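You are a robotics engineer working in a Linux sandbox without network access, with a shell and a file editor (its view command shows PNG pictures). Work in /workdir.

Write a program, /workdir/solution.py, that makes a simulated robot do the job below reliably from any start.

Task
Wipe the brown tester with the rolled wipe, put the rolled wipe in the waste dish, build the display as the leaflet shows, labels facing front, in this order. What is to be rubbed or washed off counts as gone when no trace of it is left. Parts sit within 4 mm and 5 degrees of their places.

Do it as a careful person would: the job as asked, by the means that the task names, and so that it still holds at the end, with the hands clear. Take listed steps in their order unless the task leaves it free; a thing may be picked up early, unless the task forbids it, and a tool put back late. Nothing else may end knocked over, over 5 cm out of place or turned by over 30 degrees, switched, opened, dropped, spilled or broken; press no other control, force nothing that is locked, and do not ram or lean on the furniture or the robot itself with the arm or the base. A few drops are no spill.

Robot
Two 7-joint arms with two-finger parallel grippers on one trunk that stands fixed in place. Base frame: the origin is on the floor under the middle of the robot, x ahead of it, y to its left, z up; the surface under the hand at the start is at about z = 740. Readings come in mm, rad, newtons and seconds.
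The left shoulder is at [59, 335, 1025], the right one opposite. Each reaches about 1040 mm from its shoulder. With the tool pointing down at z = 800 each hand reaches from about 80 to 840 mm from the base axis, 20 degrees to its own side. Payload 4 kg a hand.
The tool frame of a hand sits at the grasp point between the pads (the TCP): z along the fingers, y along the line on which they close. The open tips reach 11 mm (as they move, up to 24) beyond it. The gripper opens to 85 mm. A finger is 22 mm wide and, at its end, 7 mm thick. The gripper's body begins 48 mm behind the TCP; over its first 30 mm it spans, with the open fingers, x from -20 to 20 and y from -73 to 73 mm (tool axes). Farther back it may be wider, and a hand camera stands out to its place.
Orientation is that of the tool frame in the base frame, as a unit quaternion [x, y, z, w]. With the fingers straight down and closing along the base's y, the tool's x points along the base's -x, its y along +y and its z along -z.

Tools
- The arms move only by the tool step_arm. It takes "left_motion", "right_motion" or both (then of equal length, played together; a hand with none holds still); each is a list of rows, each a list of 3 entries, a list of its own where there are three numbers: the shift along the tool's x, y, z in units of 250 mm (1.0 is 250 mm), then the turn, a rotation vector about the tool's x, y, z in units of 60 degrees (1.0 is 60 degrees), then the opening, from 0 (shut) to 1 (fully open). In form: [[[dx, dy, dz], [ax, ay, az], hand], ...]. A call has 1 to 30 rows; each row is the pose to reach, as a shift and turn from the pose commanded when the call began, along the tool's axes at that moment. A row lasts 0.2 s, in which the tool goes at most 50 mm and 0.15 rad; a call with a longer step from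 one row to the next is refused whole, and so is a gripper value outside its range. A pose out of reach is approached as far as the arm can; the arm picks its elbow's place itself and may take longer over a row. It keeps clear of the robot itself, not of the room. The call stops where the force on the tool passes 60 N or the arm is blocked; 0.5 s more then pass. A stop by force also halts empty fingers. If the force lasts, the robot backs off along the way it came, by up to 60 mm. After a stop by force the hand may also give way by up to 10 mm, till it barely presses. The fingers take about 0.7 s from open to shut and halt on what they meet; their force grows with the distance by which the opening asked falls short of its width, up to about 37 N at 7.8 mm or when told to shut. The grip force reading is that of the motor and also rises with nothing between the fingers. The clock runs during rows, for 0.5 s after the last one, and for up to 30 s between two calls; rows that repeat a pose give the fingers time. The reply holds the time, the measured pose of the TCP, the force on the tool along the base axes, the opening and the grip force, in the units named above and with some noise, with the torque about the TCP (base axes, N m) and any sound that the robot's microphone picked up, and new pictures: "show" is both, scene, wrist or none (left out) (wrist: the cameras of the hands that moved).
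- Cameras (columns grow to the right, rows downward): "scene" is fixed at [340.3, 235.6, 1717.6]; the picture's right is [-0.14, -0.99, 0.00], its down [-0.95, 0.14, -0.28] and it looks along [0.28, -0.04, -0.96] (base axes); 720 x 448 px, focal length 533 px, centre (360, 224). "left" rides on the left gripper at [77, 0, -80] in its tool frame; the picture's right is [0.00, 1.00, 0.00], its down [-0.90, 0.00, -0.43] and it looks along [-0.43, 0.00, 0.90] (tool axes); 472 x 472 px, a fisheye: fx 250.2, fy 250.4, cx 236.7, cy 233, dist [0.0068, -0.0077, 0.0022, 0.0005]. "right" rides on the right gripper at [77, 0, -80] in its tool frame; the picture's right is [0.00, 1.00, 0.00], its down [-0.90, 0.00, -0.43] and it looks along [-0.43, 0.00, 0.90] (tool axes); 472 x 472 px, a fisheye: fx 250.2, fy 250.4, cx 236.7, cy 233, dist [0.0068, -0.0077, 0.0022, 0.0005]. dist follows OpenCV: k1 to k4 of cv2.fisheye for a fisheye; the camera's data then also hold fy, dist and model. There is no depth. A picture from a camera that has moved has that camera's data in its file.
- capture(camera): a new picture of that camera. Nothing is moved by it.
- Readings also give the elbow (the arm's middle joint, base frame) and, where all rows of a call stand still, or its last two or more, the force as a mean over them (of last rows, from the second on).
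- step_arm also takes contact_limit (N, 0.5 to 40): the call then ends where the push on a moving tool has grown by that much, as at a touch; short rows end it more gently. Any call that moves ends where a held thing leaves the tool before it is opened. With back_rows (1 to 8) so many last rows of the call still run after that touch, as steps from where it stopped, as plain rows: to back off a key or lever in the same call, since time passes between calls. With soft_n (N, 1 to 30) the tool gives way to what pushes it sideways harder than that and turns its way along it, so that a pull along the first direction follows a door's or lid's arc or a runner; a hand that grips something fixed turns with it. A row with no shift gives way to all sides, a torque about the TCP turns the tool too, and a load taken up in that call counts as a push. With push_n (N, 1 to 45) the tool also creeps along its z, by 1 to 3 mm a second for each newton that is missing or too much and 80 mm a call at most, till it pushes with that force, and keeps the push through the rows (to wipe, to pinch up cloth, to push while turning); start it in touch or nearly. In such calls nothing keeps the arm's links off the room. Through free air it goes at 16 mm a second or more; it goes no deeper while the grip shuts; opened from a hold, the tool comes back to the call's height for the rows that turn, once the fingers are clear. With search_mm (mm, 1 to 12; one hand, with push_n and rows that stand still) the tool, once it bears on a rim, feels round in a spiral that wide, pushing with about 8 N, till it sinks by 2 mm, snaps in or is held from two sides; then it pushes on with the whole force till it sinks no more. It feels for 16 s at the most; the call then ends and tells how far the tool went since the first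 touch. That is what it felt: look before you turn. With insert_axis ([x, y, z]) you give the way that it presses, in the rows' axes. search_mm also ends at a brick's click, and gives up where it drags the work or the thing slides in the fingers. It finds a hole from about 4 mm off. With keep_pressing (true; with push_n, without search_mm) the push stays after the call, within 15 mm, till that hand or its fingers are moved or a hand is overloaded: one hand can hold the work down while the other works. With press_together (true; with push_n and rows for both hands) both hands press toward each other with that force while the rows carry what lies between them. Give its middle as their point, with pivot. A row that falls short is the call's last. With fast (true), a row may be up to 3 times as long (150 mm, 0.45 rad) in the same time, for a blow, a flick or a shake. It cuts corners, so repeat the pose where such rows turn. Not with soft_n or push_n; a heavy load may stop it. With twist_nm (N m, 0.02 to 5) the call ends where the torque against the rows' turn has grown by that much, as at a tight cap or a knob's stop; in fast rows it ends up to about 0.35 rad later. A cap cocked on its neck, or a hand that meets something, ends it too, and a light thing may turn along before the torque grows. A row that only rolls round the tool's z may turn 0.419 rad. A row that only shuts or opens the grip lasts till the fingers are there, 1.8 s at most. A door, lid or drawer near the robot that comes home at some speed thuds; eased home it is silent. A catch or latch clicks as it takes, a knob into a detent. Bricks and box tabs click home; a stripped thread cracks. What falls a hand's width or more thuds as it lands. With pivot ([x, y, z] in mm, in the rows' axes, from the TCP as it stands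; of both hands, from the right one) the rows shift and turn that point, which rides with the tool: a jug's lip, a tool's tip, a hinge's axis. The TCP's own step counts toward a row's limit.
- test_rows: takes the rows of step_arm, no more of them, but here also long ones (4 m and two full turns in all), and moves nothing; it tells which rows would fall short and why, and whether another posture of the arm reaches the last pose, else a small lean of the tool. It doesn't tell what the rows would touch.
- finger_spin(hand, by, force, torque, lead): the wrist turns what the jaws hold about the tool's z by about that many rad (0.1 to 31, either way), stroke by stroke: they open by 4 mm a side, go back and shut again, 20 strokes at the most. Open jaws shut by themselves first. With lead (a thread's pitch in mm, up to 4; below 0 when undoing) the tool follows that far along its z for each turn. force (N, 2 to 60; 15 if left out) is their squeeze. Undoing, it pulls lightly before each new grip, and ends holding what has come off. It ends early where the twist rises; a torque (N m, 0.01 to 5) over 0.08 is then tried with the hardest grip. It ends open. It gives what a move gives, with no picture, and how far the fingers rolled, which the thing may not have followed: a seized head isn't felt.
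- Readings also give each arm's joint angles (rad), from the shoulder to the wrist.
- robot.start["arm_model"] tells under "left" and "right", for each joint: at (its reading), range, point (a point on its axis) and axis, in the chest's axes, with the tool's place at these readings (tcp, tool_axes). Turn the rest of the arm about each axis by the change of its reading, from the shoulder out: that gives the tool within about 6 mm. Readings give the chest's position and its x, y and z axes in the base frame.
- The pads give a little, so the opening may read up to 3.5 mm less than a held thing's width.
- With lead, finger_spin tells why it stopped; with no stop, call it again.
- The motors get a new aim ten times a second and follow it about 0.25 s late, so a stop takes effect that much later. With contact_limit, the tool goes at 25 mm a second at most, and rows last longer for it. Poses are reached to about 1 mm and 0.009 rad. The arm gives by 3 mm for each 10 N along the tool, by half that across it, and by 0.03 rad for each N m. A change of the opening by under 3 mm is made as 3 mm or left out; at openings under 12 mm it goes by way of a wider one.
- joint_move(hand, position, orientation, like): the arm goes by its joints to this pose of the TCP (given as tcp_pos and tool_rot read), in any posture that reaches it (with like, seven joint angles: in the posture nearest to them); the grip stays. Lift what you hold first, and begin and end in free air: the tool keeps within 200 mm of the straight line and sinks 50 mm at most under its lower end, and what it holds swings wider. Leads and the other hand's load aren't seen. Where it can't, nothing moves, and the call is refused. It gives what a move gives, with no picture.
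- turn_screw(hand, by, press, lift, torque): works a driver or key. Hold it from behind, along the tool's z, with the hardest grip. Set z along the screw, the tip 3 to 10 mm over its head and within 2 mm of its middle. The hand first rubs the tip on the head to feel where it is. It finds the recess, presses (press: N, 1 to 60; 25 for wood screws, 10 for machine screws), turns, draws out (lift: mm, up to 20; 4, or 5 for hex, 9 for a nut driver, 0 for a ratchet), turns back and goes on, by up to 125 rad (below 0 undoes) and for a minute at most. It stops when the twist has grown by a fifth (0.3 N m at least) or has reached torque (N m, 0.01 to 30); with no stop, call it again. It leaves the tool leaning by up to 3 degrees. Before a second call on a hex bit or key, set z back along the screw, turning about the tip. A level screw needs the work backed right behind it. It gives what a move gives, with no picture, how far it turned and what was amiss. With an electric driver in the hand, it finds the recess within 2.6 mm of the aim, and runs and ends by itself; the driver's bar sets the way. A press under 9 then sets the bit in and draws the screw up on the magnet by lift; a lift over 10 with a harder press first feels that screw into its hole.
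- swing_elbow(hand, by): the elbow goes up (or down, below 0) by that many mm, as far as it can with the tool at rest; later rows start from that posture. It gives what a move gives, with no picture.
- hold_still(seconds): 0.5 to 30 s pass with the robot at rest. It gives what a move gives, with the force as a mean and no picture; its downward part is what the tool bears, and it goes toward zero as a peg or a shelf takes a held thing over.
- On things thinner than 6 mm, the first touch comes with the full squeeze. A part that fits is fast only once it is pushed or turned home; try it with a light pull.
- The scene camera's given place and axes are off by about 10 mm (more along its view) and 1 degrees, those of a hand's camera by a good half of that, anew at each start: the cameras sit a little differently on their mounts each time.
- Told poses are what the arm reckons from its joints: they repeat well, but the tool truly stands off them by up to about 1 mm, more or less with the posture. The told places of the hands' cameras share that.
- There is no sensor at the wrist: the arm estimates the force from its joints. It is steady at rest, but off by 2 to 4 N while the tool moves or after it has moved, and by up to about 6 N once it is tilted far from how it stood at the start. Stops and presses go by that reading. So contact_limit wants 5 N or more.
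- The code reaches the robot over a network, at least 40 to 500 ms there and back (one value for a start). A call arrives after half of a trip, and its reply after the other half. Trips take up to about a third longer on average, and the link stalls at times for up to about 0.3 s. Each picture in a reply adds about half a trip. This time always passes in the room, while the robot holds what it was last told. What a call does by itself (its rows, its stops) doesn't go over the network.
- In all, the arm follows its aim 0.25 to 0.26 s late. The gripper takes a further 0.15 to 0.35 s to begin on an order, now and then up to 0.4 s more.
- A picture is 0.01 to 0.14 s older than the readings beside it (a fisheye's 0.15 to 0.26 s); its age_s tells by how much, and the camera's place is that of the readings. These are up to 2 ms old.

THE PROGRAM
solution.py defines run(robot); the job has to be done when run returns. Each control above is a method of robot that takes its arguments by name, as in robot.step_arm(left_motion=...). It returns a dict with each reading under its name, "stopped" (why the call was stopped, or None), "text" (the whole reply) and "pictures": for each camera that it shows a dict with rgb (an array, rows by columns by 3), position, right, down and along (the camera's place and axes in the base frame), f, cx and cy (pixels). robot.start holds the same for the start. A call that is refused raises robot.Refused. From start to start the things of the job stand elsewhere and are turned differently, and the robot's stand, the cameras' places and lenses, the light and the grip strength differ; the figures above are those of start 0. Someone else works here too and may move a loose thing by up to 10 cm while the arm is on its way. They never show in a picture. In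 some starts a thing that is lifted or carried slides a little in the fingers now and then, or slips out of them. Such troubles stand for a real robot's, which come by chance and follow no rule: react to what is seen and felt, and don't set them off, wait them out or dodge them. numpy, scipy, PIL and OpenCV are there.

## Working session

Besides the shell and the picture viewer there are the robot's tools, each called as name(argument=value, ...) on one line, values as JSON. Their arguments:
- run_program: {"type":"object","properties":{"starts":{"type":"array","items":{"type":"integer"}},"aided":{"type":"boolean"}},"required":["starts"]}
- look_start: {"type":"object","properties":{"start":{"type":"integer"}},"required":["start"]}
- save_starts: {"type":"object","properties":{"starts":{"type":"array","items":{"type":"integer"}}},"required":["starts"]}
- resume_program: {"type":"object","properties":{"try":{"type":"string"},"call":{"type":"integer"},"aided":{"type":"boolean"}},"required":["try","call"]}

Start 0 reads:
time: 0.0
left_tcp_pos: [478.9, 256.5, 1011.5]
left_tool_rot: [0.0, 1.0, 0.0, 0.0]
left_ft_force: [0.0, 0.0, 0.0]
left_torque: [0.0, 0.0, 0.0]
left_opening: 85.2
left_grip_force: 0.2
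left_joint angles: [-0.188, 0.358, -0.503, 1.583, 0.178, 1.248, 2.798]
left_elbow: [199.8, 363.0, 1419.9]
right_tcp_pos: [443.9, -121.9, 1091.9]
right_tool_rot: [0.0, 1.0, 0.0, 0.001]
right_ft_force: [0.0, 0.0, 0.0]
right_torque: [0.0, 0.0, 0.0]
right_opening: 85.2
right_grip_force: 0.1
right_joint angles: [0.105, 0.349, -0.578, 1.342, 0.188, 1.503, 2.475]
right_elbow: [201.1, -321.9, 1420.9]
chest position: [-0.1, -0.0, 1024.7]
chest axes: [[1.0, 0.0004, 0.0], [-0.0004, 1.0, 0.0], [0.0, 0.0, 1.0]]
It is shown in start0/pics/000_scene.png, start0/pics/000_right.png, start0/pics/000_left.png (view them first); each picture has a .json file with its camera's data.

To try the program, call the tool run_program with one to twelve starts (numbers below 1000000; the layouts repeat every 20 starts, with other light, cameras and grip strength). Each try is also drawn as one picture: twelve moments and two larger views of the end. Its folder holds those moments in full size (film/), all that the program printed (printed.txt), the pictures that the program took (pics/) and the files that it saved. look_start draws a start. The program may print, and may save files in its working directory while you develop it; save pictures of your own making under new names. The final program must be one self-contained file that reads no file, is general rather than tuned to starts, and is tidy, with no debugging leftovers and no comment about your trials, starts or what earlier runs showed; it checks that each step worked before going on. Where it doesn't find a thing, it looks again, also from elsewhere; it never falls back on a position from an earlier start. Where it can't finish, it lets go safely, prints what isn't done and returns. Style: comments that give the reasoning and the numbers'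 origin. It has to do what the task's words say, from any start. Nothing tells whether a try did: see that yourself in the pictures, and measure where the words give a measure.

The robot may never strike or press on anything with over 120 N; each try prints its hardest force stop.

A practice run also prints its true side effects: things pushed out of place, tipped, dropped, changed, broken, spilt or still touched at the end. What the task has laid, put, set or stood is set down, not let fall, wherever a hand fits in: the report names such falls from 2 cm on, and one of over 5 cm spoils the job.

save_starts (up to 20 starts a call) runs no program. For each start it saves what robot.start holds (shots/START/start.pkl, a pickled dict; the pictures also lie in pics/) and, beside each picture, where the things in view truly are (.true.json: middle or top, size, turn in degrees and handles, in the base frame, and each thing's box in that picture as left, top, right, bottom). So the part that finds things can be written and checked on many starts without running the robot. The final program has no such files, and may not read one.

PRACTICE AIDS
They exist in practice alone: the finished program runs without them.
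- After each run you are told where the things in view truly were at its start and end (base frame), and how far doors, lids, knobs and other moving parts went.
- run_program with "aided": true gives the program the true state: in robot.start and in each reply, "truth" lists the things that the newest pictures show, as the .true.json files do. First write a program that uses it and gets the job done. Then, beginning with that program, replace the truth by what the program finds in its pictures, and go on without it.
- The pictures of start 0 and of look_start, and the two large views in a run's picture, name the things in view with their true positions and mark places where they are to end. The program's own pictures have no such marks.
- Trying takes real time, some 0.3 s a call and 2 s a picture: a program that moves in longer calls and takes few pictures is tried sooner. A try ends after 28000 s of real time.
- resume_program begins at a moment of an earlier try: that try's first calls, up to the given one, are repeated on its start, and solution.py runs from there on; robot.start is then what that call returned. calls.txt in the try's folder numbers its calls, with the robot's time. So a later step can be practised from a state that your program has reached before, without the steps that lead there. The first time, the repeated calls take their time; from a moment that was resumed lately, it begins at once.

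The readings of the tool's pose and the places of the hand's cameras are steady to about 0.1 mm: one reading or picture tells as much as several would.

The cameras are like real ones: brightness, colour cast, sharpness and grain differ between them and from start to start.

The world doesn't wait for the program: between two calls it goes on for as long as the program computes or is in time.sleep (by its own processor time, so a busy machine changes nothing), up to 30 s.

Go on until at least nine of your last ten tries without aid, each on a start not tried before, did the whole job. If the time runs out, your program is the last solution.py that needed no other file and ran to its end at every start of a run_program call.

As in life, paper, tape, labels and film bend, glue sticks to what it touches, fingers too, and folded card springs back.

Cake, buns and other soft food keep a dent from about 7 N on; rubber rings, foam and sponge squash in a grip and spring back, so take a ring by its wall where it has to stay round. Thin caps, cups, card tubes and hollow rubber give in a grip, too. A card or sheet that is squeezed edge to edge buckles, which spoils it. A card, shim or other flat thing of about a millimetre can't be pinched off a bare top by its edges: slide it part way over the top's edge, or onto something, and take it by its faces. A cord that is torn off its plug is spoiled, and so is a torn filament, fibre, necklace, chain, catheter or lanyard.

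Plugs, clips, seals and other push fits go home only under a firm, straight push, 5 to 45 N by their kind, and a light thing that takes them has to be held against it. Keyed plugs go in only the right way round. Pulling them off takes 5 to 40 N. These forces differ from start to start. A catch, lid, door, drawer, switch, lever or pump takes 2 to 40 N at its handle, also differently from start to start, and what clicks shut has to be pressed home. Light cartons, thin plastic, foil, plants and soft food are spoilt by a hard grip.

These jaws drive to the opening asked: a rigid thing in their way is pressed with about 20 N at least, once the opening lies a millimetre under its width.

```bash
cd /workdir; ls -laR . | head -50; cat start0/pics/*.json; nproc; python -V
```

```text
.:
total 16
drwxr-xr-x  4 agent agent 4096 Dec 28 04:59 .
drwxr-xr-x 22 root  root  4096 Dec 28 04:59 ..
drwxr-xr-x  2 agent agent 4096 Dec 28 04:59 pics
drwxr-xr-x  3 agent agent 4096 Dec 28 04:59 start0

./pics:
total 8
drwxr-xr-x 2 agent agent 4096 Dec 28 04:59 .
drwxr-xr-x 4 agent agent 4096 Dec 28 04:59 ..

./start0:
total 12
drwxr-xr-x 3 agent agent 4096 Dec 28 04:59 .
drwxr-xr-x 4 agent agent 4096 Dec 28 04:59 ..
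drwxr-xr-x 2 agent agent 4096 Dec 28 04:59 pics

./start0/pics:
total 1116
drwxr-xr-x 2 agent agent   4096 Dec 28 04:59 .
drwxr-xr-x 3 agent agent   4096 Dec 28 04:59 ..
-rw-r--r-- 1 agent agent    270 Jan  1  1970 000_left.json
-rw-r--r-- 1 agent agent 348834 Jan  1  1970 000_left.png
-rw-r--r-- 1 agent agent    270 Jan  1  1970 000_right.json
-rw-r--r-- 1 agent agent 340237 Jan  1  1970 000_right.png
-rw-r--r-- 1 agent agent    197 Jan  1  1970 000_scene.json
-rw-r--r-- 1 agent agent 422609 Jan  1  1970 000_scene.png
{"position": [402.2, 255.9, 1090.9], "right": [-0.0014, 1.0, -0.0005], "down": [0.9025, 0.0015, 0.4307], "along": [0.4307, 0.0001, -0.9025], "f": 250.2, "cx": 236.7, "cy": 233.0, "fy": 250.4, "dist": [0.0068, -0.0077, 0.0022, 0.0005], "model": "fisheye", "age_s": 0.207}{"position": [366.7, -121.8, 1171.4], "right": [-0.0014, 1.0, 0.0001], "down": [0.9016, 0.0012, 0.4325], "along": [0.4325, 0.0007, -0.9016], "f": 250.2, "cx": 236.7, "cy": 233.0, "fy": 250.4, "dist": [0.0068, -0.0077, 0.0022, 0.0005], "model": "fisheye", "age_s": 0.163}{"position": [340.3, 235.6, 1717.6], "right": [-0.1418, -0.9899, 0.0], "down": [-0.9501, 0.1361, -0.2806], "along": [0.2777, -0.0398, -0.9598], "f": 533.0, "cx": 360.0, "cy": 224.0, "age_s": 0.061}2
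Python 3.13.15
```

View /workdir/start0/pics/000_scene.png

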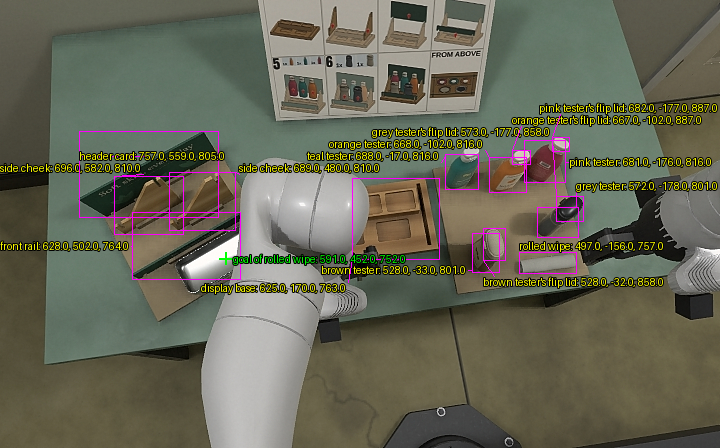

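View /workdir/start0/pics/000_right.png

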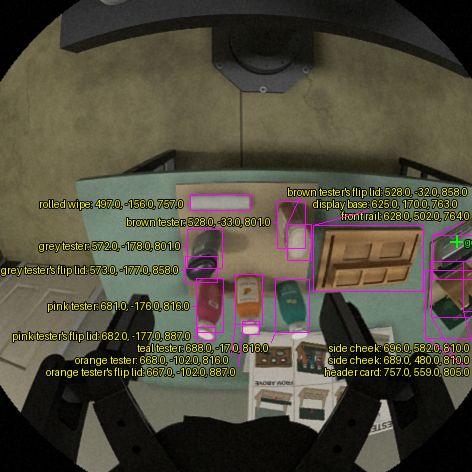

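View /workdir/start0/pics/000_left.png

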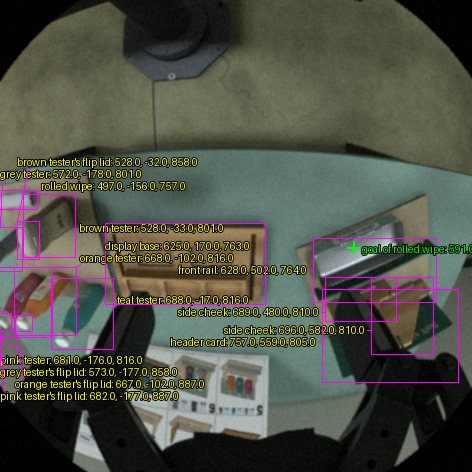

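save_starts(starts=[0,1,2,3,4,5,6,7,8,9,10,11,12,13,14,15,16,17,18,19])

```text
shots/0: start.pkl, pics/000_scene.true.json, pics/000_right.true.json, pics/000_left.true.json
shots/1: start.pkl, pics/000_scene.true.json, pics/000_right.true.json, pics/000_left.true.json
shots/2: start.pkl, pics/000_scene.true.json, pics/000_right.true.json, pics/000_left.true.json
shots/3: start.pkl, pics/000_scene.true.json, pics/000_right.true.json, pics/000_left.true.json
shots/4: start.pkl, pics/000_scene.true.json, pics/000_right.true.json, pics/000_left.true.json
shots/5: start.pkl, pics/000_scene.true.json, pics/000_right.true.json, pics/000_left.true.json
shots/6: start.pkl, pics/000_scene.true.json, pics/000_right.true.json, pics/000_left.true.json
shots/7: start.pkl, pics/000_scene.true.json, pics/000_right.true.json, pics/000_left.true.json
shots/8: start.pkl, pics/000_scene.true.json, pics/000_right.true.json, pics/000_left.true.json
shots/9: start.pkl, pics/000_scene.true.json, pics/000_right.true.json, pics/000_left.true.json
shots/10: start.pkl, pics/000_scene.true.json, pics/000_right.true.json, pics/000_left.true.json
shots/11: start.pkl, pics/000_scene.true.json, pics/000_right.true.json, pics/000_left.true.json
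shots/12: start.pkl, pics/000_scene.true.json, pics/000_right.true.json, pics/000_left.true.json
shots/13: start.pkl, pics/000_scene.true.json, pics/000_right.true.json, pics/000_left.true.json
shots/14: start.pkl, pics/000_scene.true.json, pics/000_right.true.json, pics/000_left.true.json
shots/15: start.pkl, pics/000_scene.true.json, pics/000_right.true.json, pics/000_left.true.json
shots/16: start.pkl, pics/000_scene.true.json, pics/000_right.true.json, pics/000_left.true.json
shots/17: start.pkl, pics/000_scene.true.json, pics/000_right.true.json, pics/000_left.true.json
shots/18: start.pkl, pics/000_scene.true.json, pics/000_right.true.json, pics/000_left.true.json
shots/19: start.pkl, pics/000_scene.true.json, pics/000_right.true.json, pics/000_left.true.json
```

```bash
cd /workdir; ls -la shots/0 shots/0/pics; cat shots/0/pics/000_scene.true.json; echo; python -c "
import pickle
s=pickle.load(open('shots/0/start.pkl','rb'))
for k,v in s.items():
    if k=='pictures':
        for c,p in v.items(): print(c,{a:(b if a!='rgb' else b.shape) for a,b in p.items()})
    else: print(k,v)
"; pip list 2>/dev/null; free -g
```

```text
shots/0:
total 2268
drwxr-xr-x  3 agent agent    4096 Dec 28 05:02 .
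drwxr-xr-x 22 agent agent    4096 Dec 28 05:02 ..
drwxr-xr-x  2 agent agent    4096 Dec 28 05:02 pics
-rw-r--r--  1 agent agent 2309221 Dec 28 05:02 start.pkl

shots/0/pics:
total 1112
drwxr-xr-x 2 agent agent   4096 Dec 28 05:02 .
drwxr-xr-x 3 agent agent   4096 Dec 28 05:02 ..
-rw-r--r-- 1 agent agent    270 Jan  1  1970 000_left.json
-rw-r--r-- 1 agent agent 345134 Jan  1  1970 000_left.png
-rw-r--r-- 1 agent agent   3180 Jan  1  1970 000_left.true.json
-rw-r--r-- 1 agent agent    270 Jan  1  1970 000_right.json
-rw-r--r-- 1 agent agent 337642 Jan  1  1970 000_right.png
-rw-r--r-- 1 agent agent   3197 Jan  1  1970 000_right.true.json
-rw-r--r-- 1 agent agent    197 Jan  1  1970 000_scene.json
-rw-r--r-- 1 agent agent 414593 Jan  1  1970 000_scene.png
-rw-r--r-- 1 agent agent   3196 Jan  1  1970 000_scene.true.json
{"time_s": 0.0, "things": [{"name": "rolled wipe", "centre": [497.0, -156.0, 757.0], "corners": [[485.0, -101.0, 756.0], [483.0, -201.0, 756.0], [513.0, -200.0, 753.0], [509.0, -101.0, 756.0]], "top_z": 768.0, "own_corners": [[496.0, -103.0, 764.0], [491.0, -123.0, 762.0], [506.0, -126.0, 749.0], [508.0, -101.0, 752.0]], "lies_open": 0.11, "box": [519, 252, 576, 273]}, {"name": "brown tester", "centre": [528.0, -33.0, 801.0], "size": [59.0, 34.0, 105.0], "yaw": 179.0, "tilt": 0, "foot_top_z": [748.0, 853.0], "box": [472, 233, 499, 272]}, {"name": "display dish", "top": [591.0, 452.0, 752.0], "size": [154.0, 64.0], "yaw": -66.0}, {"name": "side cheek", "centre": [696.0, 582.0, 810.0], "size": [124.0, 6.0, 125.0], "yaw": -66.0, "tilt": 0, "foot_top_z": [748.0, 873.0], "box": [114, 176, 183, 234]}, {"name": "side cheek", "centre": [689.0, 480.0, 810.0], "size": [124.0, 6.0, 125.0], "yaw": -66.0, "tilt": 0, "foot_top_z": [748.0, 873.0], "box": [169, 172, 235, 230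]}, {"name": "header card", "centre": [757.0, 559.0, 805.0], "size": [244.0, 4.0, 115.0], "yaw": -66.0, "tilt": 3, "foot_top_z": [748.0, 863.0], "box": [79, 131, 218, 217]}, {"name": "front rail", "centre": [628.0, 502.0, 764.0], "size": [244.0, 4.0, 32.0], "yaw": -66.0, "tilt": 0, "foot_top_z": [748.0, 780.0], "box": [132, 212, 240, 279]}, {"name": "pink tester", "centre": [681.0, -176.0, 816.0], "size": [51.0, 33.0, 135.0], "yaw": 52.0, "tilt": 0, "foot_top_z": [748.0, 883.0], "box": [524, 140, 565, 182]}, {"name": "teal tester", "centre": [688.0, -17.0, 816.0], "size": [51.0, 33.0, 135.0], "yaw": -78.0, "tilt": 0, "foot_top_z": [748.0, 883.0], "box": [445, 154, 478, 189]}, {"name": "orange tester", "centre": [668.0, -102.0, 816.0], "size": [51.0, 33.0, 135.0], "yaw": -85.0, "tilt": 0, "foot_top_z": [748.0, 883.0], "box": [489, 157, 526, 192]}, {"name": "grey tester", "centre": [572.0, -178.0, 801.0], "size": [59.0, 34.0, 105.0], "yaw": 122.0, "tilt": 0, "foot_top_z": [748.0, 853.0], "box": [537, 207, 578, 237]}, {"name": "brown tester's flip lid", "centre": [528.0, -32.0, 858.0], "handles": [[528.0, -15.0, 852.0]], "moves": "turns", "axis": [1.0, -0.01, 0.0], "pivot": [528.0, -49.0, 850.0], "now": -0.0, "shut_open": [0.0, 150.0], "box": [483, 228, 505, 260]}, {"name": "grey tester's flip lid", "centre": [573.0, -177.0, 858.0], "handles": [[587.0, -168.0, 852.0]], "moves": "turns", "axis": [0.53, -0.85, 0.0], "pivot": [558.0, -186.0, 850.0], "now": -0.0, "shut_open": [0.0, 150.0], "box": [556, 196, 583, 221]}, {"name": "orange tester's flip lid", "centre": [667.0, -102.0, 887.0], "handles": [[656.0, -103.0, 882.0]], "moves": "turns", "axis": [-0.09, 1.0, 0.0], "pivot": [678.0, -101.0, 881.0], "now": -0.0, "shut_open": [0.0, 150.0], "box": [512, 150, 530, 164]}, {"name":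 "display base", "centre": [625.0, 170.0, 763.0], "size": [248.0, 144.0, 46.0], "yaw": -90.0, "tilt": 0, "foot_top_z": [740.0, 786.0], "box": [352, 178, 439, 259]}, {"name": "pink tester's flip lid", "centre": [682.0, -177.0, 887.0], "handles": [[690.0, -183.0, 882.0]], "moves": "turns", "axis": [-0.62, -0.79, 0.0], "pivot": [673.0, -170.0, 881.0], "now": -0.0, "shut_open": [0.0, 150.0], "box": [552, 137, 569, 151]}]}
stopped None
text time: 0.0
left_tcp_pos: [478.9, 256.5, 1011.5]
left_tool_rot: [0.0, 1.0, 0.0, 0.0]
left_ft_force: [0.0, 0.0, 0.0]
left_torque: [0.0, 0.0, 0.0]
left_opening: 85.2
left_grip_force: 0.2
left_joint angles: [-0.188, 0.358, -0.503, 1.583, 0.178, 1.248, 2.798]
left_elbow: [199.8, 363.0, 1419.9]
right_tcp_pos: [443.9, -121.9, 1091.9]
right_tool_rot: [0.0, 1.0, 0.0, 0.001]
right_ft_force: [0.0, 0.0, 0.0]
right_torque: [0.0, 0.0, 0.0]
right_opening: 85.2
right_grip_force: 0.1
right_joint angles: [0.105, 0.349, -0.578, 1.342, 0.188, 1.503, 2.475]
right_elbow: [201.1, -321.9, 1420.9]
chest position: [-0.1, -0.0, 1024.7]
chest axes: [[1.0, 0.0004, 0.0], [-0.0004, 1.0, 0.0], [0.0, 0.0, 1.0]]
time 0.0
left_tcp_pos [478.9, 256.5, 1011.5]
left_tool_rot [0.0, 1.0, 0.0, 0.0]
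left_ft_force [0.0, 0.0, 0.0]
left_torque [0.0, 0.0, 0.0]
left_opening 85.2
left_grip_force 0.2
left_joint angles [-0.188, 0.358, -0.503, 1.583, 0.178, 1.248, 2.798]
left_elbow [199.8, 363.0, 1419.9]
right_tcp_pos [443.9, -121.9, 1091.9]
right_tool_rot [0.0, 1.0, 0.0, 0.001]
right_ft_force [0.0, 0.0, 0.0]
right_torque [0.0, 0.0, 0.0]
right_opening 85.2
right_grip_force 0.1
right_joint angles [0.105, 0.349, -0.578, 1.342, 0.188, 1.503, 2.475]
right_elbow [201.1, -321.9, 1420.9]
chest position [-0.1, -0.0, 1024.7]
chest axes [[1.0, 0.0004, 0.0], [-0.0004, 1.0, 0.0], [0.0, 0.0, 1.0]]
scene {'position': array([ 340.3,  235.6, 1717.6]), 'right': array([-0.1418, -0.9899,  0.    ]), 'down': array([-0.9501,  0.1361, -0.2806]), 'along': array([ 0.2777, -0.0398, -0.9598]), 'f': 533.0, 'cx': 360.0, 'cy': 224.0, 'age_s': 0.061, 'rgb': (448, 720, 3)}
right {'position': array([ 366.7, -121.8, 1171.4]), 'right': array([-1.4e-03,  1.0e+00,  1.0e-04]), 'down': array([0.9016, 0.0012, 0.4325]), 'along': array([ 4.325e-01,  7.000e-04, -9.016e-01]), 'f': 250.2, 'cx': 236.7, 'cy': 233.0, 'fy': 250.4, 'dist': array([ 0.0068, -0.0077,  0.0022,  0.0005]), 'model': 'fisheye', 'age_s': 0.163, 'rgb': (472, 472, 3)}
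left {'position': array([ 402.2,  255.9, 1090.9]), 'right': array([-1.4e-03,  1.0e+00, -5.0e-04]), 'down': array([0.9025, 0.0015, 0.4307]), 'along': array([ 4.307e-01,  1.000e-04, -9.025e-01]), 'f': 250.2, 'cx': 236.7, 'cy': 233.0, 'fy': 250.4, 'dist': array([ 0.0068, -0.0077,  0.0022,  0.0005]), 'model': 'fisheye', 'age_s': 0.207, 'rgb': (472, 472, 3)}
arm_model {'left': {'at': [-0.1885, 0.35744, -0.50248, 1.58354, 0.17855, 1.24704, 2.79706], 'range': [[-3.05433, 3.05433], [-2.19911, 2.19911], [-3.05433, 3.05433], [0.03491, 2.53073], [-3.05433, 3.05433], [-2.04204, 2.04204], [-3.05433, 3.05433]], 'point': [[60.0, 330.0, -128.4], [59.0, 335.3, 0.0], [130.1, 355.3, 197.1], [200.6, 363.1, 395.2], [384.8, 290.4, 329.9], [479.3, 256.3, 296.2], [479.1, 256.1, 128.7]], 'axis': [[0.0, 0.0, -1.0], [-0.1873, 0.9823, 0.0], [0.3436, 0.0655, 0.9368], [0.279, 0.9454, -0.1685], [0.8923, -0.32, -0.3185], [0.3376, 0.9413, 0.0], [-0.0004, 0.0001, -1.0]], 'slides': [False, False, False, False, False, False, False], 'tcp': [479.1, 256.2, -13.3], 'tool_axes': [[-1.0, -0.0001, 0.0004], [-0.0001, 1.0, 0.0001], [-0.0004, 0.0001, -1.0]]}, 'right': {'at': [0.10455, 0.34976, -0.57753, 1.34233, 0.18902, 1.50203, 2.47523], 'range': [[-3.05433, 3.05433], [-2.19911, 2.19911], [-3.05433, 3.05433], [0.03491, 2.53073], [-3.05433, 3.05433], [-2.04204, 2.04204], [-3.05433, 3.05433]], 'point': [[60.0, -330.0, -128.4], [60.6, -335.3, 0.0], [132.9, -334.2, 197.6], [200.8, -321.7, 396.5], [360.5, -188.1, 383.7], [443.4, -122.6, 376.6], [443.6, -122.3, 209.2]], 'axis': [[0.0, 0.0, 1.0], [-0.1044, 0.9945, 0.0], [-0.3408, -0.0358, -0.9394], [-0.5975, 0.7797, 0.1871], [-0.7842, -0.6169, 0.0669], [-0.6183, 0.7859, -0.0004], [-0.0016, -0.0008, 1.0]], 'slides': [False, False, False, False, False, False, False], 'tcp':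 [443.8, -122.2, 67.1], 'tool_axes': [[-1.0, -0.0002, -0.0016], [-0.0002, 1.0, 0.0008], [0.0016, 0.0008, -1.0]]}}
               total        used        free      shared  buff/cache   available
Mem:               3           0           3           0           0           3
Swap:              0           0           0
```

```bash
cd /workdir; mkdir -p v; python -c "
import cv2,numpy as np
for g in range(0,20,4):
    ims=[cv2.imread(f'shots/{i}/pics/000_scene.png') for i in range(g,g+4)]
    print([i.shape for i in ims])
    cv2.imwrite(f'v/sc{g}.png',np.vstack([np.hstack(ims[:2]),np.hstack(ims[2:])]))
im=cv2.imread('shots/0/pics/000_scene.png')
cv2.imwrite('v/a.png',cv2.resize(im,None,fx=2.5,fy=2.5,interpolation=cv2.INTER_CUBIC))
"
```

```text
[(448, 720, 3), (448, 720, 3), (448, 720, 3), (448, 720, 3)]
[(448, 720, 3), (448, 720, 3), (448, 720, 3), (448, 720, 3)]
[(448, 720, 3), (448, 720, 3), (448, 720, 3), (448, 720, 3)]
[(448, 720, 3), (448, 720, 3), (448, 720, 3), (448, 720, 3)]
[(448, 720, 3), (448, 720, 3), (448, 720, 3), (448, 720, 3)]
```

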